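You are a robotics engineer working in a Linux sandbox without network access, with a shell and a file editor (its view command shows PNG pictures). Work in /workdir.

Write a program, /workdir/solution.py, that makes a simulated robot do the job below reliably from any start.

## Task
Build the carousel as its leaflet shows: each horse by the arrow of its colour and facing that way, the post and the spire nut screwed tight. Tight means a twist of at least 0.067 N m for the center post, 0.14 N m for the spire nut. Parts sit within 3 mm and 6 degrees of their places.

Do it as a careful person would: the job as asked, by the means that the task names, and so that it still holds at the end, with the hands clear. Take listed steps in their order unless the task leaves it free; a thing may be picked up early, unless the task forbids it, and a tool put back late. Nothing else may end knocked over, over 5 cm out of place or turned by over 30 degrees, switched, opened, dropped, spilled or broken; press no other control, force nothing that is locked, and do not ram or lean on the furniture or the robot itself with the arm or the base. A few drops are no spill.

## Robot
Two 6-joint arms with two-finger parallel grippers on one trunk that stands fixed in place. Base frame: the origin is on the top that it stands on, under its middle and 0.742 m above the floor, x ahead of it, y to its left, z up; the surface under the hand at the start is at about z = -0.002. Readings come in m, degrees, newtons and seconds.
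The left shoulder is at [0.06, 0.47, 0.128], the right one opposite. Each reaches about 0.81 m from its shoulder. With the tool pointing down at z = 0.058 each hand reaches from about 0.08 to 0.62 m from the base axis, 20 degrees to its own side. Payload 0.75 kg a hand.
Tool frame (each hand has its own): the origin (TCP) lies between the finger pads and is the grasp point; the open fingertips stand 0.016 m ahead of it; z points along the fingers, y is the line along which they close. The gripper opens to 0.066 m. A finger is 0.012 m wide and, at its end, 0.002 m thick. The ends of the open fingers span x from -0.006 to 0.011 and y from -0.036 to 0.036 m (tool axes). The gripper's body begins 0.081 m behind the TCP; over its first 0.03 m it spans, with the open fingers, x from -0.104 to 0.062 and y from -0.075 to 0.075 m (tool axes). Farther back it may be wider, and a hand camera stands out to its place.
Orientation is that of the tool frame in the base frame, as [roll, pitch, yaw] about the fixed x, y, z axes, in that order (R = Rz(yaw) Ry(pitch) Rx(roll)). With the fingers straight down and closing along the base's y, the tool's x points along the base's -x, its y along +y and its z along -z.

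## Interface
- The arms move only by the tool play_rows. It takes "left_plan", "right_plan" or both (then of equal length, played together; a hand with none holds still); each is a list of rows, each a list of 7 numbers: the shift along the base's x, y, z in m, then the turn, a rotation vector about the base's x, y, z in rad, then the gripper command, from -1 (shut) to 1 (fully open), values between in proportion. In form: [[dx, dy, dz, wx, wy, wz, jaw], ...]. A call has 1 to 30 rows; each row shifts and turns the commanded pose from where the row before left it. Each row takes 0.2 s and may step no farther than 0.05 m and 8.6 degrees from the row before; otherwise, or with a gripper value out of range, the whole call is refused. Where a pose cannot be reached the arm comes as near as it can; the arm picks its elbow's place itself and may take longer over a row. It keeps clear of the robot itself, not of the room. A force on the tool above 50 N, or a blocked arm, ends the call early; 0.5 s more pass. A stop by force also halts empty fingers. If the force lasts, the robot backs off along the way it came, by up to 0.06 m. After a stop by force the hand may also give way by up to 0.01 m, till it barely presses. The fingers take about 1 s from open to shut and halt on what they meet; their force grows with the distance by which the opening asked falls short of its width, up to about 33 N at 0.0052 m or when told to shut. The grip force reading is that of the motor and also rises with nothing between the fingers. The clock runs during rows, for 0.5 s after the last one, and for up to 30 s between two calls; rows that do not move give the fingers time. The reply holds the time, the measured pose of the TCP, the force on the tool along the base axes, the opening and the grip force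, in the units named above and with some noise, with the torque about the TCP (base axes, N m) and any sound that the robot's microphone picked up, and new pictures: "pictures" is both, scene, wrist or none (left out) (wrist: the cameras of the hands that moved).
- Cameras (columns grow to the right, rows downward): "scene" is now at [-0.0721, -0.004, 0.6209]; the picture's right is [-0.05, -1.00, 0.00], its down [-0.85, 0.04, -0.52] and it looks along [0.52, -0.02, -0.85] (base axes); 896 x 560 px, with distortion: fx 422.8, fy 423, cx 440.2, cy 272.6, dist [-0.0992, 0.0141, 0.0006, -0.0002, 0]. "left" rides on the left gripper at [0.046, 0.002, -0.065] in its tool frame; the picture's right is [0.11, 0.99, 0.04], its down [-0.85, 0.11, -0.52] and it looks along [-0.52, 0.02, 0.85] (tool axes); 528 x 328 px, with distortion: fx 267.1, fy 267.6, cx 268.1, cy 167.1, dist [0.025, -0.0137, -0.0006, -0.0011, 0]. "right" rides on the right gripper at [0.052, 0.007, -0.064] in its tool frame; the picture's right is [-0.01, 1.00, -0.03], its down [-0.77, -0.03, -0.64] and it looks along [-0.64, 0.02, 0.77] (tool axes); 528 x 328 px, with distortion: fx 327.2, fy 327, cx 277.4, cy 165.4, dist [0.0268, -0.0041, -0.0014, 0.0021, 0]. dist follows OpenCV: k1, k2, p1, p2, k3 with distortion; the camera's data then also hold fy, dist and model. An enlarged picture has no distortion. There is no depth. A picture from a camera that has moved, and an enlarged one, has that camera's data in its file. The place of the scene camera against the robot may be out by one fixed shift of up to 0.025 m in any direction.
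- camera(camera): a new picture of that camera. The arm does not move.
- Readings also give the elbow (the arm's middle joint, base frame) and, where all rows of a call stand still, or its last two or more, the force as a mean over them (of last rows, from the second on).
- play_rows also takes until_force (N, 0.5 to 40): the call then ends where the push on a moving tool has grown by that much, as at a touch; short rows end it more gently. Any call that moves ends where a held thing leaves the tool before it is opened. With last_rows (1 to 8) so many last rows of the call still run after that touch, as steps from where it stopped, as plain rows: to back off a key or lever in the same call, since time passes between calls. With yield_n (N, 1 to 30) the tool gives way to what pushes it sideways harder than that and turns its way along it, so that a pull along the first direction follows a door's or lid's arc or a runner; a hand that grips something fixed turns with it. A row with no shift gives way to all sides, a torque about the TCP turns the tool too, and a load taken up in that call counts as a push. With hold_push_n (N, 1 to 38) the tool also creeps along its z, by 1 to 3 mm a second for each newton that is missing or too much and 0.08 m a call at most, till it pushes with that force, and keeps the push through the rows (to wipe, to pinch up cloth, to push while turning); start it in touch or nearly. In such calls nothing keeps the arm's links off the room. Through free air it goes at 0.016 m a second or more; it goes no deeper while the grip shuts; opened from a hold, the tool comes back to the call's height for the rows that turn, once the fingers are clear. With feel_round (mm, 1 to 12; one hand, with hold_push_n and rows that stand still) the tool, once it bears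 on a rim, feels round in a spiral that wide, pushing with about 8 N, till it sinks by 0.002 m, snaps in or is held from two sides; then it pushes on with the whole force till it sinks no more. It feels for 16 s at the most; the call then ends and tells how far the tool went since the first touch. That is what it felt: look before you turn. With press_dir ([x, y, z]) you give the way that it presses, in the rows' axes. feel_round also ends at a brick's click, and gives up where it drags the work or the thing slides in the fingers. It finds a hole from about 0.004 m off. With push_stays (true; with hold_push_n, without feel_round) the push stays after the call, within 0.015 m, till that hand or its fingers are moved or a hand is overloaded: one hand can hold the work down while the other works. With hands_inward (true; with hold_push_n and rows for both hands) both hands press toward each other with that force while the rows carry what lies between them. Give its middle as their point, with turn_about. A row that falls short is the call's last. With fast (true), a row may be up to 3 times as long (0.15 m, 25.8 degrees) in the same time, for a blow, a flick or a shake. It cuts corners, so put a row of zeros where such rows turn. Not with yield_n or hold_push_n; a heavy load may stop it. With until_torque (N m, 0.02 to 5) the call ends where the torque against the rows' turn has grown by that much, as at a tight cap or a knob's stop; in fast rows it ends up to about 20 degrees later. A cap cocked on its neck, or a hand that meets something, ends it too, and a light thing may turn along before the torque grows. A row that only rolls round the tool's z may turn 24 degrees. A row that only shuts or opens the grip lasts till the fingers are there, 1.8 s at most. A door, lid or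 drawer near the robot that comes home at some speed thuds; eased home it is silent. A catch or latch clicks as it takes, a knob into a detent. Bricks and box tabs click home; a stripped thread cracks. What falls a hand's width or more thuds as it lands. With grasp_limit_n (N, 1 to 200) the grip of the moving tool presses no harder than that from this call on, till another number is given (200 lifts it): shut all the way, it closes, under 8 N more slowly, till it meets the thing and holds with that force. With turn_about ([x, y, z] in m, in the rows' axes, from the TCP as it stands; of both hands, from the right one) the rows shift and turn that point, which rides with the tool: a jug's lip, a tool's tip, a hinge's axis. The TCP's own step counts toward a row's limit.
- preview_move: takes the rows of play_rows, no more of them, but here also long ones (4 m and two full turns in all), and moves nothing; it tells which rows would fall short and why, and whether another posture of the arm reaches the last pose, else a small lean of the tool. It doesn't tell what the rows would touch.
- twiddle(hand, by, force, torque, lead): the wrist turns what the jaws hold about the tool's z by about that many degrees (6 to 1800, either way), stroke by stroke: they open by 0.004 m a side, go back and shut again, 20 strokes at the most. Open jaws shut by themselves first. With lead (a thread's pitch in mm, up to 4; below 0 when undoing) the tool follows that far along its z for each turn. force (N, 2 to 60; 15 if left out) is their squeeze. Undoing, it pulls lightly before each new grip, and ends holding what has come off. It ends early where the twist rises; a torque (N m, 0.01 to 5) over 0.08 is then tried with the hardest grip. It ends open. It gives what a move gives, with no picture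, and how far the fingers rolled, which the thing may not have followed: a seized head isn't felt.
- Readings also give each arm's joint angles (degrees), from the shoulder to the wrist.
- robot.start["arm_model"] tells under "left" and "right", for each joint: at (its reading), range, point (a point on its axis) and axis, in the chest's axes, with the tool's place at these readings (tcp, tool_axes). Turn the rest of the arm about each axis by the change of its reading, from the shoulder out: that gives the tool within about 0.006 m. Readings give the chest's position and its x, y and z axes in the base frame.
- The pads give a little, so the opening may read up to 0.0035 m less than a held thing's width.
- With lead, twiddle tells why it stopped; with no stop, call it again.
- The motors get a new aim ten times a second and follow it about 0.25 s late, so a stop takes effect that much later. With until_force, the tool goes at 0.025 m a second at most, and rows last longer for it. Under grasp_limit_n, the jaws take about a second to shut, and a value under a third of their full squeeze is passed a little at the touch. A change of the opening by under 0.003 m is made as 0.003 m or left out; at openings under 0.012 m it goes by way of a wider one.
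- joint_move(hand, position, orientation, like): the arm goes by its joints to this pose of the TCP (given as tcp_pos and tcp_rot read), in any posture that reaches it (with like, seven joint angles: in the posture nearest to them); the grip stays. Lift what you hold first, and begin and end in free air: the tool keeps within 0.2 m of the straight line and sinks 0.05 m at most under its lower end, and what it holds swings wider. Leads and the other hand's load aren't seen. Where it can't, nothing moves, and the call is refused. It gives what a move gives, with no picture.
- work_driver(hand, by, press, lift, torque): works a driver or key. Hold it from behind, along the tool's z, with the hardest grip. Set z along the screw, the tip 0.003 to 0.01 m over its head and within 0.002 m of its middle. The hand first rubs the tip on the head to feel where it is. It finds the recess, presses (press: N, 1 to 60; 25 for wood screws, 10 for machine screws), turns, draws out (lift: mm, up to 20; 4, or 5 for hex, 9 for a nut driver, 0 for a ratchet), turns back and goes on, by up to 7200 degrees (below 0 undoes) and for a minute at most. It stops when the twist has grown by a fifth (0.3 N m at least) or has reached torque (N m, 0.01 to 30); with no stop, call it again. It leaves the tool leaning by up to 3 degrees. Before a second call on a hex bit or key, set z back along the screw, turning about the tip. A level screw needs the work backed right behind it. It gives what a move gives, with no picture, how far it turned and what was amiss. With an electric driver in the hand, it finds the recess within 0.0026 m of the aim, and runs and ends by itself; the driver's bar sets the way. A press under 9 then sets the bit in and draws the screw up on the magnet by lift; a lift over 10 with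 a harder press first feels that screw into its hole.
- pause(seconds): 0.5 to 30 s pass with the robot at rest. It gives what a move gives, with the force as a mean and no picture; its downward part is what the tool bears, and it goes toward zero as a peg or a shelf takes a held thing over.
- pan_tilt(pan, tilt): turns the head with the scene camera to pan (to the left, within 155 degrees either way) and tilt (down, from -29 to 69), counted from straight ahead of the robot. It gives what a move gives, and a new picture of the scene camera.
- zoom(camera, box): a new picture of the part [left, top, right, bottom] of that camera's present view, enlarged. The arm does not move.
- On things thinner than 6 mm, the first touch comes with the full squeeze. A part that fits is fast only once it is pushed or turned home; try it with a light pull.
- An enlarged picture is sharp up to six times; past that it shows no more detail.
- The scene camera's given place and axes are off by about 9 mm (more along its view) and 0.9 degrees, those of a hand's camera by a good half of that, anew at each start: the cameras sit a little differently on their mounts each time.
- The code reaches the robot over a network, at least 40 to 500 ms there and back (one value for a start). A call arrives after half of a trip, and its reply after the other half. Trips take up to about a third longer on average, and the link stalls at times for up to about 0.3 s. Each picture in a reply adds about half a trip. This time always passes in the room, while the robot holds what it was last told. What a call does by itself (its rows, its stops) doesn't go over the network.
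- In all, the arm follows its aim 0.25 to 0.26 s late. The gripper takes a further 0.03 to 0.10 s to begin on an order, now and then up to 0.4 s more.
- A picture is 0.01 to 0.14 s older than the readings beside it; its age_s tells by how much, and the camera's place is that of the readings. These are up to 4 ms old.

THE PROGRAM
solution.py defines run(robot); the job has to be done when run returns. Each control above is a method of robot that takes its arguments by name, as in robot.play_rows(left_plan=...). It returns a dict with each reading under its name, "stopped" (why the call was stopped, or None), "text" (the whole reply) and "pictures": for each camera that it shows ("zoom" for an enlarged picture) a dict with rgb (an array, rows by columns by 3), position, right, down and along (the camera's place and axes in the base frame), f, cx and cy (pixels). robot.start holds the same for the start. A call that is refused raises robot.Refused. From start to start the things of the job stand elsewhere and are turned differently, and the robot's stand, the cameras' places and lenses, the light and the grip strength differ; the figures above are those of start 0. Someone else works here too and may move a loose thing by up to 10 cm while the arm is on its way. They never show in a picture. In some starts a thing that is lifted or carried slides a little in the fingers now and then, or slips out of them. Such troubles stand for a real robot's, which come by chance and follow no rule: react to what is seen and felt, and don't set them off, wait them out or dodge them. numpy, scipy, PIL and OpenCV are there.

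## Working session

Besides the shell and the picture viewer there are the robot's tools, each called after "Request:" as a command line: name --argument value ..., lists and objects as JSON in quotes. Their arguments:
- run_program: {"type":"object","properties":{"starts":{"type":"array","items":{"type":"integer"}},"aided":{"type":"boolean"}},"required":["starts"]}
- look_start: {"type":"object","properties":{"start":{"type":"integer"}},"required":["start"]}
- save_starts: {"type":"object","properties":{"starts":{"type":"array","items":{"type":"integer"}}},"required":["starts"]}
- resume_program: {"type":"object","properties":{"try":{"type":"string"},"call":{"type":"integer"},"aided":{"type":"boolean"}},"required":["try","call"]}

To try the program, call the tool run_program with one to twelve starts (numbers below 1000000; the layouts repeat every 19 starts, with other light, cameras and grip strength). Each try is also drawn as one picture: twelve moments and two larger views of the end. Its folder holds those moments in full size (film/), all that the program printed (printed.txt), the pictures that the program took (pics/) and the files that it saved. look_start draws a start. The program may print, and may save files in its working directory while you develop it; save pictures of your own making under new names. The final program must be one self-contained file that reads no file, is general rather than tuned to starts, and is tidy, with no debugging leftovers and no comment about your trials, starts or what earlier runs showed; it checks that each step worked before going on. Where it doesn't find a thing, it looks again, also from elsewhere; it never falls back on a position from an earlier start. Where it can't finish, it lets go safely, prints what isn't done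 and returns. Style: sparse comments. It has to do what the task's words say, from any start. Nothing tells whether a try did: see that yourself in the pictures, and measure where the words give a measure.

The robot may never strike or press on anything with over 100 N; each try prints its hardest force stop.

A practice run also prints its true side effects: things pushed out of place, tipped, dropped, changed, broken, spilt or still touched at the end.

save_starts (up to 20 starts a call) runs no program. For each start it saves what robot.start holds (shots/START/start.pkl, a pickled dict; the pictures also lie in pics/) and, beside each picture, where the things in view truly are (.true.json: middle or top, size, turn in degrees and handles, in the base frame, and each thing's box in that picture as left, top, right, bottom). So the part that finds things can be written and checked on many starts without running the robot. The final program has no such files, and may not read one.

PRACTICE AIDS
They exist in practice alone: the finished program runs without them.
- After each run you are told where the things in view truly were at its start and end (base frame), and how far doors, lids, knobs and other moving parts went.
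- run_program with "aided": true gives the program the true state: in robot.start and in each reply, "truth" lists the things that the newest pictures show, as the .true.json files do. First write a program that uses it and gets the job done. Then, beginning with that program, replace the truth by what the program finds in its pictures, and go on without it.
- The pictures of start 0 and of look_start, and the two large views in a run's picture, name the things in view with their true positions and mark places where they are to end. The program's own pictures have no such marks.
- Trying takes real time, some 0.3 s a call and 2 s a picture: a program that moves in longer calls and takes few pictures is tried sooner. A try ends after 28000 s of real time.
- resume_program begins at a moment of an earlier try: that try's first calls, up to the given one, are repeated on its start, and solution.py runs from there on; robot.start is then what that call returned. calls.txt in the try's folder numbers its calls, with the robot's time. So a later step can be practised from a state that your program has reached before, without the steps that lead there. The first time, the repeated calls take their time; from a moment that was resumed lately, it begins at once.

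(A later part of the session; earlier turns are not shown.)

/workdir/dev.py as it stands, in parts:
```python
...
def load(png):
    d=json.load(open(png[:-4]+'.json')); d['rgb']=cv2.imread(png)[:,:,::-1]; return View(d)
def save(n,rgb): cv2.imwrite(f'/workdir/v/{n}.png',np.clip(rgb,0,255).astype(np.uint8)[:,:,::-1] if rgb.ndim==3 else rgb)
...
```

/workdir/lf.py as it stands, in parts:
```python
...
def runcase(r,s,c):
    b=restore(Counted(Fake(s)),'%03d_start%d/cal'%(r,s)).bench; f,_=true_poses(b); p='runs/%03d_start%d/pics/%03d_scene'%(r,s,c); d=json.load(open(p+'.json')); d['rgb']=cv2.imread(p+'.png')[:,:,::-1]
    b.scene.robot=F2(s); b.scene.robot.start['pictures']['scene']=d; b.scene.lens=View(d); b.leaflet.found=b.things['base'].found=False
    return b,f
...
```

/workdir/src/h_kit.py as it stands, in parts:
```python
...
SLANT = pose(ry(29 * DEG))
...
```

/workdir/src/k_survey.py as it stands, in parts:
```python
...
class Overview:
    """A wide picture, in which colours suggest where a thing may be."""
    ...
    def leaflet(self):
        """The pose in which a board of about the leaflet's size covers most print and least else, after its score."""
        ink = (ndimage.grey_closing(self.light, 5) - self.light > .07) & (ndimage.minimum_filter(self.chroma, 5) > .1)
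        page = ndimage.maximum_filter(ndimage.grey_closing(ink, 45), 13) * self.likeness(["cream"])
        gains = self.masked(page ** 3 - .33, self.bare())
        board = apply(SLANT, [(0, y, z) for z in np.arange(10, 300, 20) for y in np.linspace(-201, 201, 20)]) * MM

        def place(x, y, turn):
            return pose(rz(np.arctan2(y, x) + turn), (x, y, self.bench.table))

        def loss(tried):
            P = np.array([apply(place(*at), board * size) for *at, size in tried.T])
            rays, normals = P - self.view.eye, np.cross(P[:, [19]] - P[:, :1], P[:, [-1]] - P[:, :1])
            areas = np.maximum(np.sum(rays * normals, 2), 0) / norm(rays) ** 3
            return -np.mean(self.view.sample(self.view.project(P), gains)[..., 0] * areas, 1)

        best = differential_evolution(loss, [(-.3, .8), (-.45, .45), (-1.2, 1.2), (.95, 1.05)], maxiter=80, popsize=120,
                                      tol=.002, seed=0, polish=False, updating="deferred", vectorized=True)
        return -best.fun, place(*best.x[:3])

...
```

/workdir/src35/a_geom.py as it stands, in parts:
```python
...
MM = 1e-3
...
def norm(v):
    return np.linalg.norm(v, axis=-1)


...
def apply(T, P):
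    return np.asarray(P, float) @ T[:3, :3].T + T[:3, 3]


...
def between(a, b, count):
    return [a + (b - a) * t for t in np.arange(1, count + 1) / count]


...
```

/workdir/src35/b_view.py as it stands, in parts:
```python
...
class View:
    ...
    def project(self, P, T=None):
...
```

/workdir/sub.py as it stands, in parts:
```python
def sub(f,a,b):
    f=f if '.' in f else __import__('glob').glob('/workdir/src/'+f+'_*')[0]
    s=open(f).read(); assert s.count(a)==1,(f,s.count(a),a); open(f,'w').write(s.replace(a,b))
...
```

```bash
cd /workdir && cat src/m_work.py src/x_dev.py e.py
```

```text
# ---------------------------------------------------------------- taking, placing and screwing

class Watch:
    """Cameras trained on a place. Each is tied to the place's marks, so that they all agree there."""

    def __init__(self, bench, place, part):
        self.bench, self.place, self.part = bench, place, part
        self.on_rod = len(place.marked) > 1
        self.cameras, self.ties = [bench.scene], {}

    @property
    def mouth(self):
        return self.place.T[:3, 3] + self.place.free * Z

    def post(self, arm, poses):
        """Bring the other hand's camera to where it sees the place from the side, while an arm works in some poses."""
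        bench, other, path = self.bench, arm.other, arm.path(poses)
        solids = [s for q in path for s in bench.limbs(arm, q)]
        if arm.load:
            solids += self.part.solids(shifted(poses[-1] @ self.part.local, .03 * Z))
        points = self.mouth + np.outer([-.004 if self.on_rod else -.009, 0, .012], Z)
        eye = (poses[-1] @ arm.mount if bench.masks(arm, path[-1], points) > .5 else bench.scene.T)[:3, 3]
        first = unit((eye - self.mouth) * [1, 1, 0])
        if other.opening < Arm.OPEN:
            bench.park(other)
            other.grip(Arm.OPEN)
        q = bench.vantage(other, points, (8, 16, 26) if self.on_rod else (22, 32, 44), (.2, .24, .29, .36),
                          lambda way: 1.5 * abs(way @ first), [self.part] + self.place.marked, solids)
        if q is not None:
            bench.travel(other, q)
            self.cameras = [bench.scene, other.camera]
        self.views(self.cameras, self.mouth)

    def views(self, cameras, points):
        points = np.vstack([self.mouth + .035 * np.array([X, -X, Y, -Y, -Z]), points])
        holder, views = self.place.holder, [camera.shot(points, .006) for camera in cameras]
        for view in views:
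            told, *tie = self.ties.get(view.camera, [0])
            if np.allclose(told, view.T, atol=2e-4):
                view.T, view.slack = tie
            else:
                view.loosen(.8 * MM if view.camera.arm else 3 * MM)
        if holder:
            belief = holder.belief(1.5 * MM, .01 * MM, 1e-4, 1e-4 if self.on_rod else .03)
            fit = agree(self.place.marks, holder.T, views, belief, self.bench.screen(self.place.marked))
            trace("  marks", fit, mmdeg(offset(holder.T, fit.T))[[0, 1, 5]], *fit.shifts * 1000)
            if fit.share < .4 and fit.count >= 40:
                raise Mishap(f"the {holder.name} isn't where it was")
            holder.T = fit.T
            for view, shift, slack, share in zip(views, fit.shifts, fit.slacks, fit.shares):
                if share > .38:
                    view.T, view.slack = shifted(view.T, -shift), slack
                    self.ties[view.camera] = view.camera.T, view.T, view.loosen(.12 * MM).slack
        return views

    def gauge(self, *more, doubt=3 * MM):
        """Measure the part, with more cameras if given. Returns its shift beside its place, and its height above."""
        part, slid = self.part, None
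        views = self.views(self.cameras + list(more), part.points())
        if part.carrier in self.bench.arms:
            tool = part.carrier.T @ pose(p=part.carrier.grasp.pinch)
            slid = [turned(part.T, a * DEG * tool[:3, 1], tool[:3, 3]) for a in range(-24, 25, 3)]
        belief, screen = part.belief(doubt, doubt, 12 * doubt, 16 * doubt), self.bench.screen([part])
        fit = agree(part.kind.shape, part.T, views, belief, screen, 1 if doubt > 3 * MM else .48, slid)
        trace("  gauge", fit, mmdeg(offset(part.T, fit.T)), "at", mmdeg(offset(self.place.T, fit.T))[:3], "tilt %.1f" % (tilt_of(fit.T) / DEG))
        if fit.share < .42 or fit.support < 25:
            raise Mishap(f"the {part.name} isn't where it should be")
        part.T = fit.T
        miss = part.T[:3, 3] - self.place.T[:3, 3]
        return miss * [1, 1, 0], miss[2]


def locate(bench, arm, part):
    """Measure a part from the hand that is about to take it."""
    views = [arm.camera.shot(part.points(), .02).loosen(0), bench.scene.shot(part.points(), .02).loosen(3 * MM)]
    fit = agree(part.kind.shape, part.T, views, part.belief(6 * MM, 1.5 * MM, .02, .1), bench.screen([part]), 1)
    trace("  locate", fit, mmdeg(offset(part.T, fit.T)), fit.shifts[1] * 1000)
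    if fit.shares[0] < .45 or fit.support < 30:
        part.lose()
        raise Mishap(f"the {part.name} isn't where it was")
    part.T = fit.T


def check_grip(arm, part):
    if not part.kind.fills(arm.gap):
        arm.grip(part.kind.opening)
        raise Mishap(f"the fingers missed the {part.name}")


def take(bench, arm, part, grasp):
    arm.grip(part.kind.opening)
    bench.travel(arm, arm.path([part.T @ grasp.T @ grasp.back])[0])
    locate(bench, arm, part)
    T, arm.grasp = part.T @ grasp.T, grasp
    arm.glide(T @ pose(p=-.02 * Z))
    arm.settle(T @ pose(p=-.02 * Z), grasp.pinch, 1.5 * MM, 2.5 * MM)
    arm.glide(T, 3 * MM)
    arm.settle(T, grasp.pinch, .8 * MM, 1.2 * MM)
    arm.grip(0)
    trace("  gap %.1f" % (arm.gap * 1000), mmdeg(offset(T, arm.T)))
    check_grip(arm, part)
    lift, arm.load = part.sunk + .015, part
    part.pass_to(arm, part.sunk)
    arm.glide(shifted(arm.T, lift * Z), 2.5 * MM, free=False)
    part.sunk = 0.


def release(arm, place):
    part, arm.load = arm.load, None
    part.pass_to(place.holder, place.free)
    arm.grip(part.kind.opening)
    arm.glide(arm.T @ arm.grasp.back, 4 * MM)
    arm.grasp = None


def put(bench, arm, place, turn):
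    """Bring a held part to a place. It is dipped in, and lifted and aimed anew while it lands on the rim."""
    part = arm.load
    watch = Watch(bench, place, part)

    def tool(height, aside=0):
        return shifted(place.T @ pose(rz(turn)) @ inv(part.local), height * Z + aside)

    if place.holder:
        watch.post(arm, [tool(0), tool(place.free + .014)])
    bench.travel(arm, arm.path([tool(place.free + .014)])[0], .02)
    if place.holder and bench.parked(arm.other):
        watch.post(arm, [tool(0), tool(place.free + .014)])
    aside, above = watch.gauge(arm.camera, doubt=4 * MM)
    if norm(aside) > 3 * MM:
        arm.glide(tool(max(above, place.free + .008)), 3 * MM)
    drifts = [0 * Z]
    for attempt in range(12 * bool(place.holder)):
        part.sunk = place.free - place.entry + 6 * MM
        guess = .7 * MM * heading(2.4 * attempt) * (attempt > 4) - np.mean(drifts, 0)
        if norm(aside) > .5 * MM or attempt % 2 == 0:
            arm.glide(tool(place.entry + 3.5 * MM, guess), 3 * MM, free=above > place.free + 5 * MM)
            arm.settle(tool(place.entry + 3.5 * MM, guess), part.local[:3, 3], .6 * MM, 2 * MM)
        arm.glide(tool(max(place.entry - 6 * MM, -2.5 * MM), guess), 2 * MM, free=False)
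        aside, above = watch.gauge(arm.camera)
        if above < max(place.entry - 2.5 * MM, .7 * place.entry) and norm(aside) < 3 * MM:
            break
        drifts.append(np.clip(aside - guess, -2.5 * MM, 2.5 * MM))
    else:
        if place.holder:
            raise Mishap(f"the {part.name} doesn't go in")
    for push in (1.5 * MM, 4 * MM, 7 * MM):
        part.sunk = place.free
        arm.glide(tool(-push), 2.5 * MM, free=False)
        if not place.holder or watch.gauge()[1] < (2 * MM if watch.on_rod else MM):
            break
    release(arm, place)
    if place.holder:
        watch.gauge(arm.camera, doubt=MM)


def screw(bench, part, pitch, torque):
    """Turn a part down its thread stroke by stroke. The last lap goes in short steps and presses the base to the table.

    It is tight when it takes well over the torque, turns the pressed base along, or stays put under the hardest grip."""
    arm, lean, roll, first, last = Planner(bench, part).strokes()
    watch, grasp, middle = Watch(bench, bench.home(part), part), Grasp(part.kind, first, lean, roll), part.T[:3, 3]

    def tool(azimuth):
        crept = np.clip(part.T[:3, 3] - middle, -2 * MM, 2 * MM) * [1, 1, 0] * (first - azimuth) / (first - last)
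        return pose(p=part.T[:3, 3] - crept) @ Grasp(part.kind, azimuth, lean, roll).T

    def turn(a, b, force):
        sunk = (apply(arm.T, grasp.pinch) - apply(tool(a), grasp.pinch)) * Z
        twist = arm.press(grasp.pinch, force, [shifted(tool(x), sunk) for x in between(a, b, int((a - b) / (6.5 * DEG)) + 1)])
        trace("  turn", (apply(arm.T, grasp.pinch) - apply(tool(b), grasp.pinch)) * 1000, "tw %.2f" % twist, "gap %.1f" % (arm.gap * 1000))
        check_grip(arm, part)
        return twist

    watch.post(arm, [tool(a) for a in np.linspace(last, first, 4)])
    arm.grip(part.kind.opening)
    bench.travel(arm, arm.path([tool(first) @ grasp.back])[0])
    heights, tight = [watch.gauge(arm.camera)[1]], False
    arm.grasp, lap = grasp, int(2 * np.pi / (first - last)) + 1
    stops = np.linspace(first, last, int((first - last) / (14 * DEG)) + 1)
    arm.glide(tool(first), 4 * MM)
    while not tight:
        arm.settle(tool(first), grasp.pinch, MM, 1.5 * MM)
        arm.grip(0)
        check_grip(arm, part)
        if heights[-1] > 2.2 * MM:
            turn(first, last, 1)
        else:
            tight = any(turn(a, b, 5) > torque + .14 or bench.spun(-45, 0) for a, b in zip(stops, stops[1:]))
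        arm.grip(part.kind.opening)
        if not tight:
            arm.follow(arm.path([tool(x) for x in between(last, first, int((first - last) / (8 * DEG)) + 1)]))
            heights.append(watch.gauge(doubt=MM)[1])
            tight = len(heights) > lap and heights[-lap - 1] - heights[-1] < .35 * pitch
    arm.glide(arm.T @ grasp.back, 4 * MM)
    arm.grasp = None
    trace("screwed", np.array(heights[-6:]) * 1000)
    if heights[-1] > 2.5 * MM:
        raise Mishap(f"the {part.name} doesn't run down its thread")


# ---------------------------------------------------------------- the job

STEPS = ["post", *HORSES, *STACK]
THREADS = {"post": (4.4, 1.25 * MM, .067), "nut": (7.1, MM, .14)}  # where it starts, its pitch and the torque


class Job:
    def __init__(self, robot):
        self.bench = Bench(robot)
        self.survey = Survey(self.bench)
        self.troubles = Mishap, robot.Refused
        self.base, self.parts = self.bench.things["base"], [self.bench.things[name] for name in STEPS]
        self.tight = set()

    def retry(self, step, *args, tries=6):
        for attempt in range(tries):
            self.bench.failures = attempt
            try:
                if attempt:
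                    self.back_off()
                return step(*args)
            except self.troubles as trouble:
                trace("MISHAP", trouble)
                if attempt == tries - 1:
                    raise
                print(f"Trying again: {trouble}.")

    def back_off(self):
        """Draw the hands out of the work, and note a part that has left the fingers."""
        for arm in self.bench.arms:
            arm.grip(arm.opening)
            part = arm.load
            if part and arm.gap < part.kind.width * Shape.mm / 3:
                part.lose()
                arm.load = None
                arm.grip(part.kind.opening)
            if arm.grasp:
                T = shifted(arm.T, (part.sunk + .012) * Z) if arm.load else arm.T @ arm.grasp.back
                if arm.solve(T, 0) is not None:
                    arm.glide(T, 3 * MM, free=False)
            if arm.load:
                part.sunk = 0.
            else:
                arm.grasp = None

    def prepare(self):
        bench = self.bench
        for arm in bench.arms:
            bench.park(arm)
        self.survey.first()
        rough, calibration = self.base.T, Calibration(bench)
        for arm in bench.arms:
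            calibration.run(arm)
            bench.park(arm)
        places = linear_sum_assignment(calibration.colours.T)[1]
        bench.arrows = dict(zip(COLOURS, (places - places[0]) % 6))
        self.base.T = self.base.T @ pose(rz(places[0] * 60 * DEG))
        self.survey.register(rough)

    def start(self, part):
        """Where a part is let go: at home, or at the start of its thread."""
        return self.bench.home(part, THREADS.get(part.name, [0])[0])

    def carry(self, part, leg):
        if not leg:
            raise Mishap(f"no hand can bring the {part.name} to its place")
        arm, grasp, turn, place = leg
        if not arm.load:
            take(self.bench, arm, part, grasp)
        part.headed = [self.start(part)]
        put(self.bench, arm, place, turn)

    def set_aside(self, part):
        """If it can be done now, move a part that would be hard to get at beside the finished carousel."""
        bench = self.bench
        self.survey.refresh([self.base, part], [part])
        goal, later = self.start(part), Planner(bench, part, self.parts[:self.parts.index(part)])
        leg = Planner(bench, part).way(goal, later)
        if leg and leg[-1] is not goal:
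            self.carry(part, leg)

    def install(self, part):
        bench = self.bench
        start, *thread = THREADS.get(part.name, [0])
        for _ in range(4):
            self.survey.refresh([self.base, part], [self.base, part.carrier, part])
            if not bench.home(part).holds(part, (start + 2.5) * MM):
                self.carry(part, Planner(bench, part).way(self.start(part)))
            if bench.home(part).holds(part, (start + 2.5) * MM):
                if thread:
                    screw(bench, part, *thread)
                    self.tight.add(part)
                return
        raise Mishap(f"the {part.name} doesn't sit right")

    def undone(self):
        return [p for p in self.parts if not self.bench.home(p).holds(p) or (p.name in THREADS and p not in self.tight)]

    def build(self):
        self.retry(self.prepare, tries=3)
        checkpoint(self, "cal")
        self.survey.refresh([]); compare(self.bench)
        self.go_on()

    def go_on(self):
        for _ in range(2 * len(STEPS)):
            if not self.undone():
                self.survey.refresh([self.base], self.parts + [self.base])
                if not self.undone():
                    return
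            part = self.undone()[0]
            for small in self.parts[-2:] if part.name in ("post", HORSES[0], "disc") else ():
                self.retry(self.set_aside, small)
            self.retry(self.install, part)
            checkpoint(self, part.name.split()[0])

    def clear_hands(self):
        """Set down what a hand still holds, and draw both back."""
        self.back_off()
        for arm in self.bench.arms:
            if arm.load:
                self.carry(arm.load, Planner(self.bench, arm.load).refuge())
        for arm in self.bench.arms:
            self.bench.park(arm)

    def attempt(self, *steps):
        for step in steps:
            try:
                step()
            except self.troubles as trouble:
                print(f"Giving up: {trouble}.")
        undone = ", ".join(part.name for part in self.undone())
        print(f"Not done: {undone}." if undone else "The carousel is built.")

import pickle,time,os,sys
from scipy.optimize import least_squares
np.set_printoptions(precision=2,suppress=True,linewidth=200)
LOG=[]; _N=[0]; FITS={}
def draw(fit,k=1.5,crop=True,size=420):
    out=[]
    for s,sh in zip(fit.sights,fit.shifts):
        px=s.view.project(apply(fit.T,s.P)+sh); o=np.zeros(2); kk=k; sz=tuple((s.view.size*k).astype(int))
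        if crop:
            c,w=((px.min(0)+px.max(0))/2,np.ptp(px,axis=0).max()*1.25+20) if len(px)>3 else (s.view.size/2,s.view.size[0])
            kk=size/w; o=c-w/2; sz=(size,size)
        im=cv2.warpAffine(s.view.rgb,np.array([[kk,0,-o[0]*kk],[0,kk,-o[1]*kk]]),sz,flags=cv2.INTER_CUBIC)
        w=getattr(s,'weight',np.zeros(len(px)))
        for p,a in zip((px-o)*kk,w): cv2.circle(im,tuple(np.round(p*16).astype(int)),12,(0,255,0) if a>.5 else (255,0,255),-1,cv2.LINE_AA,4)
        cv2.putText(im,'%.2f n%d'%(w.mean() if len(w) else 0,len(w)),(3,14),0,.5,(255,255,0))
        out.append(im)
    return out
def trace(*a):
    o=[]
    for x in a:
        if isinstance(x,Fit):
            _N[0]+=1; o.append('[#%d %s n%d st%.0f]'%(_N[0],' '.join('%.2f'%s for s in x.shares),x.support,x.strain))
            if x.sights and not globals().get('OFFLINE'):
                FITS[_N[0]]=dict(T=x.T,mm=Shape.mm,shifts=x.shifts,views=[dict({k:v for k,v in s.view.__dict__.items() if k not in('camera','tensors','maps')},rgb=cv2.imencode('.jpg',s.view.rgb[:,:,::-1],[1,93])[1]) for s in x.sights])
                os.makedirs('fits',exist_ok=True); im=np.hstack(draw(x)); cv2.putText(im,'#%d'%_N[0],(3,410),0,.6,(255,255,0)); cv2.imwrite('fits/%03d.jpg'%_N[0],im[:,:,::-1])
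        elif isinstance(x,float): o.append('%.2f'%x)
        else: o.append(str(x))
    print('c%d'%CALLS[0],*o,flush=True,file=sys.stdout if globals().get('OFFLINE') else open('trace.txt','a'))
CALLS=[0]; WIRE=[]; WIRE_T=[0]
class Counted:
    def __init__(s,r): s.r=r; s.start=r.start; s.Refused=r.Refused; s.truth={}; s.keep(r.start)
    def keep(s,rep):
        t=rep.get('truth') or []
        for x in (t['things'] if isinstance(t,dict) else t): s.truth[x['name']]=x
    def __getattr__(s,n):
        if n.startswith('__') or n=='r': raise AttributeError(n)
        def f(**k):
            CALLS[0]+=1; rep=getattr(s.r,n)(**k); s.keep(rep); WIRE_T[0]=rep.get('time_s',WIRE_T[0]); n=='play_rows' and [trace('REPLY',l) for l in rep['text'].split('\n') if not l.startswith(('left','right','chest','head','time'))]; WIRE.append((n,k,{a:b for a,b in rep.items() if a not in('pictures','truth')})); return rep
        return f
def keep(tag,view,**more):
    v=object.__new__(View); v.__dict__.update({k:x for k,x in view.__dict__.items() if k not in('camera','tensors','maps')})
    LOG.append(dict(tag=tag,view=v.__dict__,mm=Shape.mm,**more))
def dump(): pickle.dump(FITS,open('fits.pkl','wb')); pickle.dump(LOG,open('log.pkl','wb')); pickle.dump(WIRE,open('wire.pkl','wb'))
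def mmdeg(d): return d/np.r_[[MM]*3,[DEG]*3]
def truth_boxes(b):
    th=b.robot.truth; t=th['carousel base']; Shape.mm=MM*t['size'][0]/.16; b.table=t['foot_top_z'][0]; yaw=t['yaw']*DEG
    c=np.array(t['centre'])-.008*heading(yaw+np.pi/2); c[2]=t['foot_top_z'][1]-.012
    def at(k,T): t=b.things.get(k) or b.leaflet; t.T=T; t.found=True
    at('base',pose(rz(yaw+120*DEG),c))
    for n,t in th.items():
        k=n.split()[-1]; R=rz(t['yaw']*DEG); p=np.r_[t['centre'][:2],t['foot_top_z'][0]]
        if k=='horse': n=n.replace(' carousel',''); at(n,pose(R,p)@pose(p=np.array([-1.5,0,10])*Shape.mm)); b.things[n].sunk=.01
        elif k=='holder': at('rack' if 'horse' in n else k,pose(R,p))
        elif k=='leaflet': at(k,pose(R@rz(np.pi/2),p)@pose(p=-t['size'][1]/2*X))
        elif k=='nut': R=R@ry(99*DEG); at(k,pose(R,np.r_[(p-R[:,2]*18.6*Shape.mm)[:2],b.table+11.7*Shape.mm]))
        elif k!='base': at(k,pose(R,p))
    b.things['post'].sunk=.025; b.outline=np.array([[0,-.6],[.65,-.6],[.65,.6],[0,.6]])

import json,glob,io
def fill_truth(robot):
    c=np.array(robot.truth['carousel base']['centre'][:2]) if 'carousel base' in robot.truth else None
    for n in range(19):
        th={}
        for f in glob.glob(f'/workdir/shots/{n+19}/pics/*.true.json')+glob.glob(f'/workdir/shots/{n}/pics/*.true.json'):
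            for t in json.load(open(f))['things']: th[t['name']]=t
        if all(norm(np.subtract(th[k]['centre'],t['centre'])[:2])<.003 for k,t in robot.truth.items() if k in th and 'horse' not in k):
            for k in th: robot.truth.setdefault(k,th[k])
            return n
class _P(pickle.Pickler):
    def persistent_id(s,o):
        if isinstance(o,Counted): return 'robot'
        if isinstance(o,type) and o.__name__=='Refused': return 'Refused'
        if isinstance(o,Kind):
            for k,v in KINDS.items():
                if v is o: return 'KINDS[%r]'%k
        if isinstance(o,(type,Shape)) or callable(o):
            for k,v in globals().items():
                if v is o and (isinstance(o,Shape) or getattr(o,'__module__','')==trace.__module__): return k
def checkpoint(b,name):
    f=open(name+'.state','wb'); _P(f).dump((b,Shape.mm,CALLS[0],b.bench.robot.truth)); f.close(); trace('CHECKPOINT',name,'t %d'%WIRE_T[0],'cpu %d'%time.process_time())
def restore(robot,path):
    u=pickle.Unpickler(open(glob.glob('/workdir/runs/'+path+'.state')[0],'rb')); u.persistent_load=lambda k: robot if k=='robot' else getattr(robot,'Refused',Mishap) if k=='Refused' else eval(k)
    b,Shape.mm,CALLS[0],robot.truth=u.load(); return b

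def true_poses(b):
    class B: pass
    f=B(); f.robot=b.robot; f.things={n:Thing(n) for n in THINGS+['leaflet']}; mm=Shape.mm
    truth_boxes(f); tm=Shape.mm; Shape.mm=mm
    return f,tm
def compare(b):
    f,tm=true_poses(b); D=f.things['base'].T@inv(b.things['base'].T); o=[]
    for n in THINGS+['leaflet']:
        a,t=b.things.get(n,b.leaflet),f.things[n]
        if not a.found: o.append(n+' LOST')
        elif t.found:
            A=a.T if n=='base' else D@a.T; d=mmdeg(offset(t.T,A)); k=a.kind
            ang=norm(swing(t.T[:3,2],A[:3,2]))/DEG if k.is_round else wrap((yaw_of(A)-yaw_of(t.T))/k.symmetry)*k.symmetry/DEG
            o.append('%s %.0f,%.0f,%.0f/%.0f'%(n.split()[0],*d[:3],ang))
        else: o.append(n+' notruth')
    trace('COMPARE scale %.3f'%(Shape.mm/tm),'; '.join(o))
def guarded(f):
    import traceback
    try: f()
    except Exception: trace('ERROR',traceback.format_exc()[-900:]); print(traceback.format_exc()[-300:])
    finally: dump()
def run(robot):
    j=Job(Counted(robot))
    guarded(lambda:j.attempt(j.build,lambda:j.retry(j.clear_hands)))
```

```bash
cd /workdir && cat lf.py dev.py sub.py lg.py; ls runs | tail -12; cat runs/035_start1/printed.txt | head -30; grep -n "leaflet\|nut" runs/035_start1/trace.txt | head -60
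```

```text
from dev import *
import dev
class F2(Fake):
    def camera(s,camera): return {'pictures':{camera:s.start['pictures'][camera]}}
def case(n):
    b=Bench(F2(n)); f,Shape.mm=true_poses(b); b.table=f.table
    v=b.scene.lens; th=json.load(open(f'shots/{n}/pics/000_scene.true.json'))['things']
    th=[t for t in th if t['name'] in('canopy collar','spire nut','post holder','ceiling disc','mirror drum') and 'box' in t]
    C=np.array([t['centre'] for t in th]); B=np.array([np.reshape(t['box'],(2,2)).mean(0) for t in th])
    x=least_squares(lambda x:np.r_[(v.project(C,shifted(v.told,x))-B).ravel(),x*100],np.zeros(3)).x; b.scene.fix=inv(v.told)@shifted(v.told,x)
    return b,f
def runcase(r,s,c):
    b=restore(Counted(Fake(s)),'%03d_start%d/cal'%(r,s)).bench; f,_=true_poses(b); p='runs/%03d_start%d/pics/%03d_scene'%(r,s,c); d=json.load(open(p+'.json')); d['rgb']=cv2.imread(p+'.png')[:,:,::-1]
    b.scene.robot=F2(s); b.scene.robot.start['pictures']['scene']=d; b.scene.lens=View(d); b.leaflet.found=b.things['base'].found=False
    return b,f
if __name__=='__main__':
  ims=[]
  for a in sys.argv[1:]:
    b,f=runcase(*map(int,a.split(','))) if ',' in a else case(int(a)); o=Overview(b,b.scene); M=[]; m=o.masked; o.masked=lambda *a:M.append(m(*a)) or M[-1]
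    sc,T=o.leaflet(); tr=f.things['leaflet']; v=o.view
    print(a,'%.3f'%sc,mmdeg(offset(np.eye(4),inv(tr.T)@T))[[0,1,5]].round().astype(int) if tr.found else None,end=' | ',flush=True)
    im=(v.rgb*.6+np.dstack([(M[-1][...,0]+.6*M[-1][...,1])*120,0*M[0][...,0],(1-M[0][...,1])*60])).clip(0,255).astype(np.uint8)
    C=np.array([(0,-212,0),(0,212,0),(0,212,300),(0,-212,300)])*MM
    cv2.polylines(im,[v.project(apply(T@SLANT,np.vstack([between(p,q,20) for p,q in zip(C,np.roll(C,-1,0))]))).astype(np.int32)],True,(0,255,0),2); ims.append(cv2.resize(im,(272,170),interpolation=cv2.INTER_AREA))
  save('a',grid(ims,6))
import glob,pickle,json,sys,os,time
open('/tmp/all%d.py'%os.getppid(),'w').write(_src:=''.join(open(_f).read() for _f in sorted(glob.glob('/workdir/src/[a-x]_*.py')))); exec(compile(_src,'/tmp/all%d.py'%os.getppid(),'exec'))
np.set_printoptions(precision=2,suppress=True,linewidth=200)
def load(png):
    d=json.load(open(png[:-4]+'.json')); d['rgb']=cv2.imread(png)[:,:,::-1]; return View(d)
def save(n,rgb): cv2.imwrite(f'/workdir/v/{n}.png',np.clip(rgb,0,255).astype(np.uint8)[:,:,::-1] if rgb.ndim==3 else rgb)
def rundir(n=None,s="*"):
    return sorted(glob.glob('/workdir/runs/*'))[-1] if n is None else glob.glob(f'/workdir/runs/{int(n):03d}_start{s}')[0]
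def ortho(v,o,ex,ey,xr,yr,k=5,grid=10):
    xs=np.arange(xr[0]*k,xr[1]*k)/k; ys=np.arange(yr[1]*k,yr[0]*k,-1)/k
    P=np.array(o)+MM*(xs[None,:,None]*ex+ys[:,None,None]*ey)
    im=v.sample(v.project(P)).astype(np.uint8).copy(); o=im.copy()
    for i,x in enumerate(xs):
        if x%grid==0: cv2.line(o,(i,0),(i,9999),(0,255,255)); cv2.putText(im,'%d'%x,(i+2,10),0,.35,(255,255,0))
    for i,y in enumerate(ys):
        if y%grid==0: cv2.line(o,(0,i),(9999,i),(0,255,255)); cv2.putText(im,'%d'%y,(0,i-2),0,.35,(255,255,0))
    return (im*.75+o*.25).astype(np.uint8)
def grid(ims,cols):
    h=max(i.shape[0] for i in ims); w=max(i.shape[1] for i in ims)
    ims=[np.pad(i,((0,h-i.shape[0]),(0,w-i.shape[1]),(0,0))) for i in ims]
    while len(ims)%cols: ims.append(ims[0]*0)
    return np.vstack([np.hstack(ims[i:i+cols]) for i in range(0,len(ims),cols)])
OFFLINE=True
def log(n=None,s="*"):
    L=pickle.load(open(rundir(n,s)+'/log.pkl','rb'))
    for e in L:
        v=object.__new__(View); v.__dict__.update(e['view']); e['view']=v
    return L
class Fake:
    Refused=Exception
    def __init__(s,n):
        s.start=pickle.load(open(f'/workdir/shots/{n}/start.pkl','rb')); s.truth={}
        for f in glob.glob(f'/workdir/shots/{n%19+19}/pics/*.true.json')+glob.glob(f'/workdir/shots/{n}/pics/*.true.json'):
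            for t in json.load(open(f))['things']: s.truth[t['name']]=t
def view_of(r): return View(list(r['pictures'].values())[0])
def plot(series,w=560,h=330,title=''):
    im=np.full((h,w,3),255,np.uint8); A=np.vstack([np.c_[x,y] for x,y in series]); lo,hi=A.min(0),A.max(0)+1e-9
    for k,(x,y) in enumerate(series):
        p=((np.c_[x,y]-lo)/(hi-lo)*[w-20,-(h-40)]+[10,h-15]).astype(np.int32); c=[(0,0,255),(255,0,0),(0,150,0),(200,0,200),(0,150,150),(150,150,0)][k%6]
        cv2.polylines(im,[p],False,c,1,cv2.LINE_AA)
        for a in p: cv2.circle(im,tuple(map(int,a)),2,c,-1)
    cv2.putText(im,'%s x %.2f..%.2f y %.2f..%.2f'%(title,lo[0],hi[0],lo[1],hi[1]),(5,15),0,.45,(0,0,0))
    return im
def side(e,xr,yr,k,g=10,ex=None,o=None):
    v=e['view']; T=e.get('T',e.get('tool')); o=T[:3,3] if o is None else o; s=e['mm']/MM; z=T[:3,2]*np.sign(T[2,2])
    ex=unit(np.cross(z,v.eye-o)) if ex is None else ex
    return ortho(v,o,ex*s,z*s,xr,yr,k,g)
def hs(*ims):
    h=max(i.shape[0] for i in ims); return np.hstack([np.pad(i,((0,h-i.shape[0]),(0,4),(0,0))) for i in ims])
def vs(*ims):
    w=max(i.shape[1] for i in ims); return np.vstack([np.pad(i,((0,4),(0,w-i.shape[1]),(0,0))) for i in ims])
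def silhouette(v,solids,k=1):
    W,H=v.size; px=np.stack(np.meshgrid(np.arange(0,W,2),np.arange(0,H,2)),-1).astype(float); P=(v.eye+1.2*v.rays(px)).reshape(-1,3); S=Solids(solids)
    m=np.concatenate([S.block(p,v.eye) for p in np.array_split(P,20)]).reshape(px.shape[:2]).astype(np.uint8)
    im=cv2.resize((255*(v.rgb/255.)**.55).astype(np.uint8),None,fx=k,fy=k); m=cv2.resize(m,im.shape[1::-1],interpolation=cv2.INTER_NEAREST)
    cv2.drawContours(im,cv2.findContours(m,cv2.RETR_LIST,cv2.CHAIN_APPROX_NONE)[0],-1,(0,255,0),1); return im
import re
def fits(n,s):
    d=rundir(n,s); F=pickle.load(open(d+'/fits.pkl','rb'))
    for l in open(d+'/trace.txt'):
        m=re.match(r'c(\d+) +(.*?) \[#(\d+)',l)
        if m and int(m[3]) in F: F[int(m[3])].update(call=int(m[1]),tag=m[2])
    return F
def views(f):
    out=[]; Shape.mm=f['mm']
    for d in f['views']:
        v=object.__new__(View); v.__dict__.update(d); v.rgb=cv2.imdecode(d['rgb'],1)[:,:,::-1].copy(); out.append(v)
    return out
def wire(n,s): return pickle.load(open(rundir(n,s)+'/wire.pkl','rb'))
def sub(f,a,b):
    f=f if '.' in f else __import__('glob').glob('/workdir/src/'+f+'_*')[0]
    s=open(f).read(); assert s.count(a)==1,(f,s.count(a),a); open(f,'w').write(s.replace(a,b))
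def cut(f,a,z,b):
    f=f if '.' in f else __import__('glob').glob('/workdir/src/'+f+'_*')[0]
    s=open(f).read(); i=s.index(a); j=s.index(z,i+1) if z else len(s); open(f,'w').write(s[:i]+b+s[j:])
import sys,re,glob
# lg.py RUN START [from_call to_call]: compact log;  with -b: brief (only the unusual)
B_='-b' in sys.argv; A=[a for a in sys.argv if a!='-b']
for f in sorted(glob.glob('/workdir/runs/%03d_start%s/trace.txt'%(int(A[1]),A[2]))):
  a,b=(map(int,A[3:5]) if len(A)>3 else (0,1e9)); out='##'+f.split('/')[-2]; ng=0; scr=False; tw=[]
  r=lambda s,d=1:' '.join(('%.*f'%(d,float(x))).replace('0.','.',1) if abs(float(x))<1 else '%.*f'%(d,float(x)) for x in s.split())
  for l in open(f):
    m=re.match(r'c(\d+) +(.*)',re.sub(' +',' ',l))
    if not m or not a<=int(m[1])<=b: continue
    t=m[2]; B=re.findall(r'\[(.*?)\]',t); k=t.split()[0]
    if k in('suggest','cal','seated','arrows'): continue
    if k in('gauge','marks','locate','match','spun'):
        F=B[0].split(); sh=[float(x) for x in F[1:-2]]; S='/'.join('%d'%(x*100) for x in sh); low=min(x for x in sh+[1] if x>0)
    if B_:
        if k=='gauge':
            ng+=1; last=r(B[2]); d=[float(x) for x in B[1].split()]
            if low<.35 or max(map(abs,d[3:]))>7 or max(map(abs,d[:2]))>7: out+=' g%s %s(%s)'%(F[0],S,r(B[1],0))
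        elif k=='marks': d=[float(x) for x in B[1].split()]; out+=' m%s %s(%s)'%(F[0],S,r(B[1],0)) if min(sh[:2])>0 and min(sh[:2])<.35 or max(map(abs,d))>3 else ''
        elif k=='locate': d=[float(x) for x in B[1].split()]; out+=' loc%s %s(%s)'%(F[0],S,r(B[1],0)) if low<.45 or max(map(abs,d))>5 else ''
        elif k=='turn': tw.append(t.split()[-3].replace('0.','.'))
        elif k=='spun': tw+=['SPUN']*(sh[0]>max(float(t.split()[-2])+.15,.55))
        elif k=='screwed': out+=' scr %s [%s]'%(r(B[0]).split()[-1],' '.join(tw[-3:])); tw=[]
        elif k=='plan': w=t.replace(' horse','').split(); out+=' %s:%.1f%s%s%s'%(w[1],float(w[2]),w[3][0],w[5],'R'*('relay' in t)) if float(w[2])>2.5 else ''
        elif k=='strokes': w=r(B[0],0).split(); out+=' (%d) st%s/%d'%(ng,w[0],int(w[2])-int(w[3])); ng=0
        elif k=='CHECKPOINT': out+=' %s%s@%s'%(t.split()[1],'(%d)'%ng if ng>5 else '',m[1]); ng=0; tt=t.split(None,2)[2]
        elif k=='COMPARE': out+=' '+t.split()[2]+' '+';'.join(x for x in t.split(';')[1:] if 'LOST' in x or 'notruth' not in x and max(map(abs,map(int,re.findall(r'-?\d+',x))))>(25 if 'leaflet' in x else 5))
        elif k=='strains': out+=' chi'+t.split()[1]
        elif k in('match','gap','scene','leaflet'): pass
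        else: out+='\n c%s %s |'%(m[1],t[:300])
        continue
    if k=='gauge': d=[float(x) for x in B[1].split()]; out+=' g%s %s(%s)%s'%(F[0],S,r(B[2]),(' t'+t.split()[-1] if float(t.split()[-1])>1.5 else '')+(' R%d'%max(map(abs,d[3:])) if max(map(abs,d[3:]))>3 else ''))
    elif k=='marks': d=[float(x) for x in B[1].split()]; out+=' m%s %s(%s)'%(F[0],S,r(B[1])) if low<.55 or max(map(abs,d))>2 else ''
    elif k=='match': out+=' M:%s%s %s'%(t.split()[1],F[0],S) if sh[0]<.55 else ''
    elif k=='spun': out+=' s%s/%s'%(S,t.split()[-2]) if sh[0]>float(t.split()[-2])+.05 else ''
    elif k=='locate': out+=' loc%s %s(%s)'%(F[0],S,r(B[1],0))
    elif k=='turn': out+=' '+t.split()[-3].replace('0.','.')
    elif k=='gap': out+=' gap'+t.split()[1]
    elif k=='CHECKPOINT': out+=' ==c%s %s'%(m[1],t[11:])
    else: out+='\nc%s %s'%(m[1],t[:400])
  print(out)
033_start9
034_start2
034_start33
034_start9
035_start1
035_start10
035_start3
035_start4
035_start5
035_start6
035_start7
035_start8
Trying again: the nut isn't to be found.
Trying again: the nut isn't to be found.
Trying again: the nut isn't to be found.
Trying again: the nut isn't to be found.
Trying again: the nut isn't to be found.
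Giving up: the nut isn't to be found.
Not done: post, green horse, pink horse, black horse, yellow horse, blue horse, white horse, drum, disc, canopy, collar, nut.
1:c4 leaflet 0.072 [518.47  65.54] 5.88
35:c56 leaflet 0.070 [484.11  66.89] 5.37
68:c127 COMPARE scale 1.008 base -1,-1,-0/0; disc 1,0,-0/0; canopy 1,-0,-0/0; rack 2,-1,-0/0; green 1,-0,1/0; pink 1,0,0/-1; black 1,1,1/0; yellow 1,0,1/0; blue 1,0,0/-0; white 1,0,0/-0; holder 1,0,-0/0; post 1,1,-1/0; drum 1,1,-0/0; collar 2,-1,-0/0; nut LOST; leaflet -34,-3,-0/-1
71:c137   suggest nut 0.15 [318.75 132.13   9.63]
72:c138   match nut [#45 0.29 n9 st0] [307.44 128.29  10.64] yaw 102
73:c189 MISHAP the nut isn't to be found
74:c199   suggest nut 0.19 [319.16 131.06   9.63]
75:c200   match nut [#46 0.21 n9 st0] [312.42 130.25  10.7 ] yaw 105
76:c251 MISHAP the nut isn't to be found
77:c312 MISHAP the nut isn't to be found
78:c371 MISHAP the nut isn't to be found
79:c432 MISHAP the nut isn't to be found
80:c493 MISHAP the nut isn't to be found
```

View /workdir/runs/035_start1/film.png

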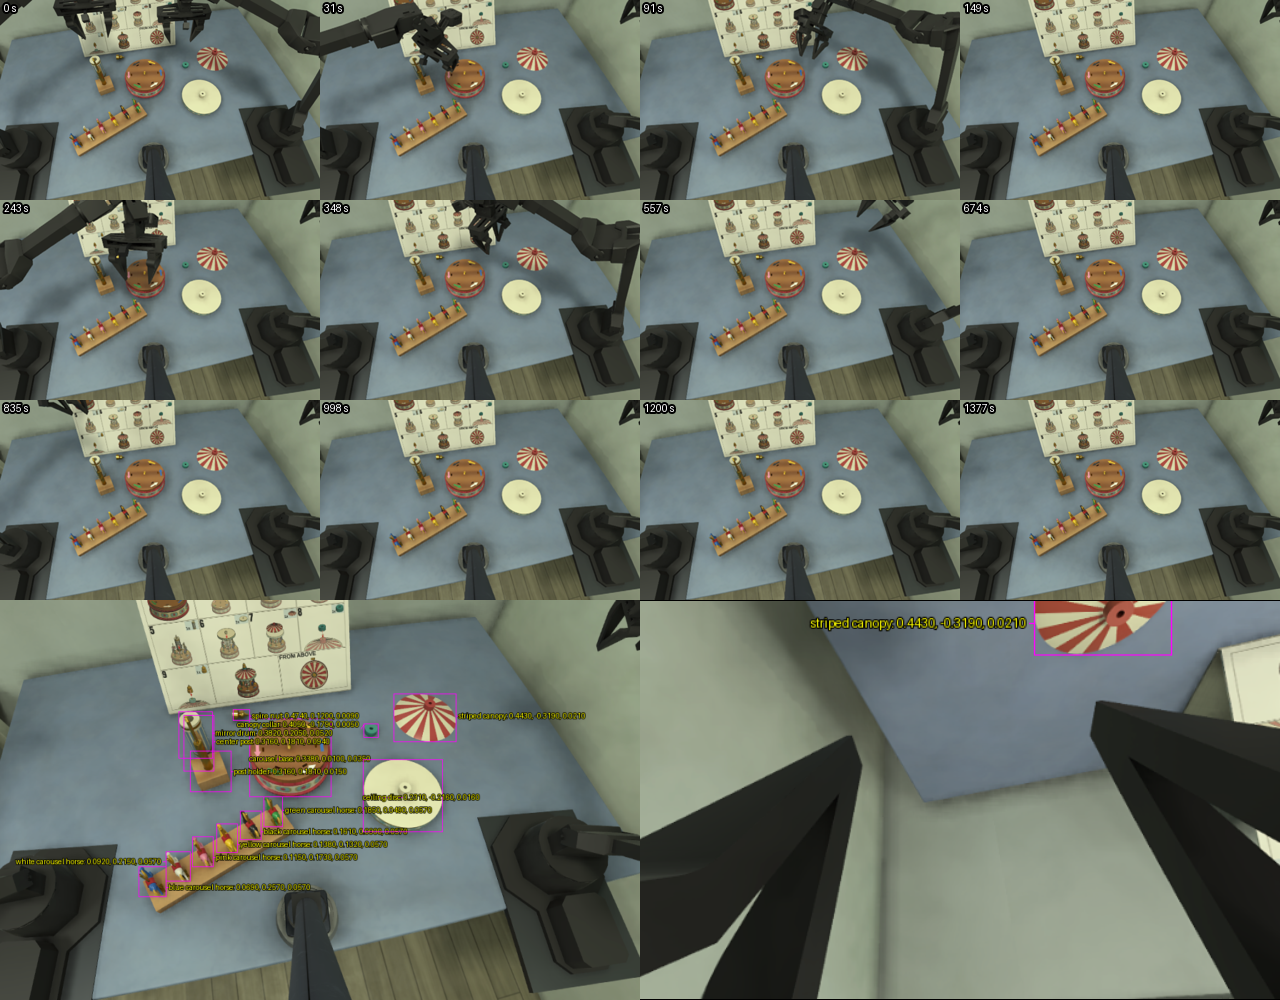

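```bash
cd /workdir && ls runs/035_start1/pics | grep scene | head -8; for s in 1 3 4 5 6 7 8 10; do grep -o "leaflet [-0-9,/]*$" runs/035_start$s/trace.txt | head -1; done; for s in 2 9 33; do grep -o "leaflet [-0-9,/]*$" runs/034_start$s/trace.txt | head -1; done
```

```text
000_scene.json
000_scene.png
004_scene.json
004_scene.png
005_scene.json
005_scene.png
006_scene.json
006_scene.png
leaflet -34,-3,-0/-1
leaflet -7,-6,-1/-1
leaflet -5,-1,-0/0
leaflet -6,3,-1/-1
leaflet -7,-0,-2/0
leaflet -6,3,-1/0
leaflet -7,2,-1/0
leaflet -6,0,-2/1
leaflet 25,38,-0/-14
leaflet -10,3,-1/0
leaflet -72,-196,-9/-15
```

```bash
cd /workdir && python3 - <<'E'
import glob,json
for f in sorted(glob.glob('runs/035_start1/pics/*_scene.json'))[:60]:
    d=json.load(open(f))
    if 'dist' in d and any(d['dist']): print(f[-14:-11],end=' ')
E
python3 - <<'E'
import sys; sys.argv=['x']
from lf import *
import glob
ids=[int(f[-14:-11]) for f in sorted(glob.glob('runs/035_start1/pics/*_scene.json')) if any(json.load(open(f)).get('dist',[0]))]
print(ids[:10])
b,f=runcase(35,1,ids[5]); o=Overview(b,b.scene); M=[]; m=o.masked; o.masked=lambda *a:M.append(m(*a)) or M[-1]
sc,T=o.leaflet(); tr=f.things['leaflet']; v=o.view
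print(sc,T[:3,3],tr.T[:3,3], b.robot.truth['assembly leaflet'] if 'assembly leaflet' in b.robot.truth else [t for k,t in b.robot.truth.items() if 'leaf' in k])
im=(v.rgb*.6+np.dstack([(M[-1][...,0]+.6*M[-1][...,1])*120,0*M[0][...,0],(1-M[0][...,1])*60])).clip(0,255).astype(np.uint8)
C=np.array([(0,-212,0),(0,212,0),(0,212,300),(0,-212,300)])*MM
cv2.polylines(im,[v.project(apply(T@SLANT,np.vstack([between(p,q,20) for p,q in zip(C,np.roll(C,-1,0))]))).astype(np.int32)],True,(0,255,0),1)
save('a',im)
E
```

```text
000 004 005 006 007 075 160 162 231 298 363 425 489 [0, 4, 5, 6, 7, 75, 160, 162, 231, 298]
0.07031361485671597 [ 0.48  0.07 -0.  ] [ 0.52  0.07 -0.  ] [{'name': 'carousel leaflet', 'centre': [0.622, 0.081, 0.141], 'size': [0.45, 0.206, 0.284], 'yaw': -84.0, 'tilt': 0, 'foot_top_z': [-0.001, 0.283]}]
```

View /workdir/v/a.png

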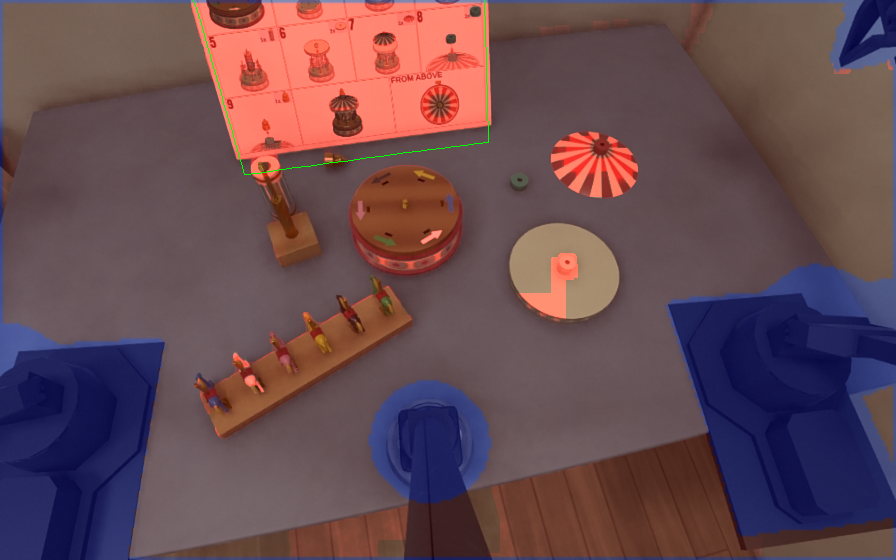

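```bash
cd /workdir && python3 - <<'E'
from sub import *
sub('k','''        board = apply(SLANT, [(0, y, z) for z in np.arange(10, 300, 20) for y in np.linspace(-201, 201, 20)]) * MM
''','''        board = apply(SLANT, [(0, 424 * (.618 * i % 1 - .5), i / 2) for i in range(600)]) * MM
''')
sub('k','''            rays, normals = P - self.view.eye, np.cross(P[:, [19]] - P[:, :1], P[:, [-1]] - P[:, :1])
            areas = np.maximum(np.sum(rays * normals, 2), 0) / norm(rays) ** 3
''','''            faces = np.array([[.113 * size ** 2 * (place(*at) @ SLANT)[:3, 0]] for *at, size in tried.T])
            areas = np.maximum(np.sum((P - self.view.eye) * faces, 2), 0) / norm(P - self.view.eye) ** 3
''')
E
cat > lf2.py <<'E'
import glob,json,sys
o=[]
for d in sorted(glob.glob('runs/03[45]_start*')):
    r,s=int(d[5:8]),int(d.split('start')[1])
    ids=[int(f[-14:-11]) for f in sorted(glob.glob(d+'/pics/???_scene.json')) if any(json.load(open(f)).get('dist',[0]))]
    i=[k for k in ids if k>40][0]; o.append('%d,%d,%d'%(r,s,i))
print(' '.join(o))
E
time python3 lf.py $(python3 lf2.py) $(seq 0 18)
```

```text
34,2,80 0.075 [ 8  5 -1] | 34,33,86 0.002 [162 -18 -57] | 34,9,80 0.077 [  3 -12  -1] | 35,1,75 0.067 [-10   2   0] | 35,10,82 0.070 [-1  3  1] | 35,3,81 0.062 [ 1  1 -3] | 35,4,82 0.097 [5 1 0] | 35,5,89 0.062 [-11   8  -1] | 35,6,78 0.086 [ 6 -1  0] | 35,7,77 0.055 [4 4 0] | 35,8,83 0.049 [ 1 11  0] | 0 0.046 [  1 -10  -1] | 1 0.038 [-4  4  4] | 2 0.030 [-5 -5  5] | 3 0.060 [5 5 0] | 4 0.073 [ 2 -5  1] | 5 0.044 [-5 10 -4] | 6 0.052 [ 7 -4  0] | 7 0.036 [12 -2  1] | 8 0.032 [ 2 11 -1] | 9 0.040 [ 9 -8  6] | 10 0.036 [  7 -15   1] | 11 0.049 [-6  6 -3] | 12 0.081 None | 13 0.035 [3 2 1] | 14 0.074 None | 15 0.085 None | 16 0.049 [ 9 -9  1] | 17 0.059 [-1  1  2] | 18 0.055 [ 3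 18 -1] | 
real	1m33.320s
user	1m30.148s
sys	0m5.782s
```

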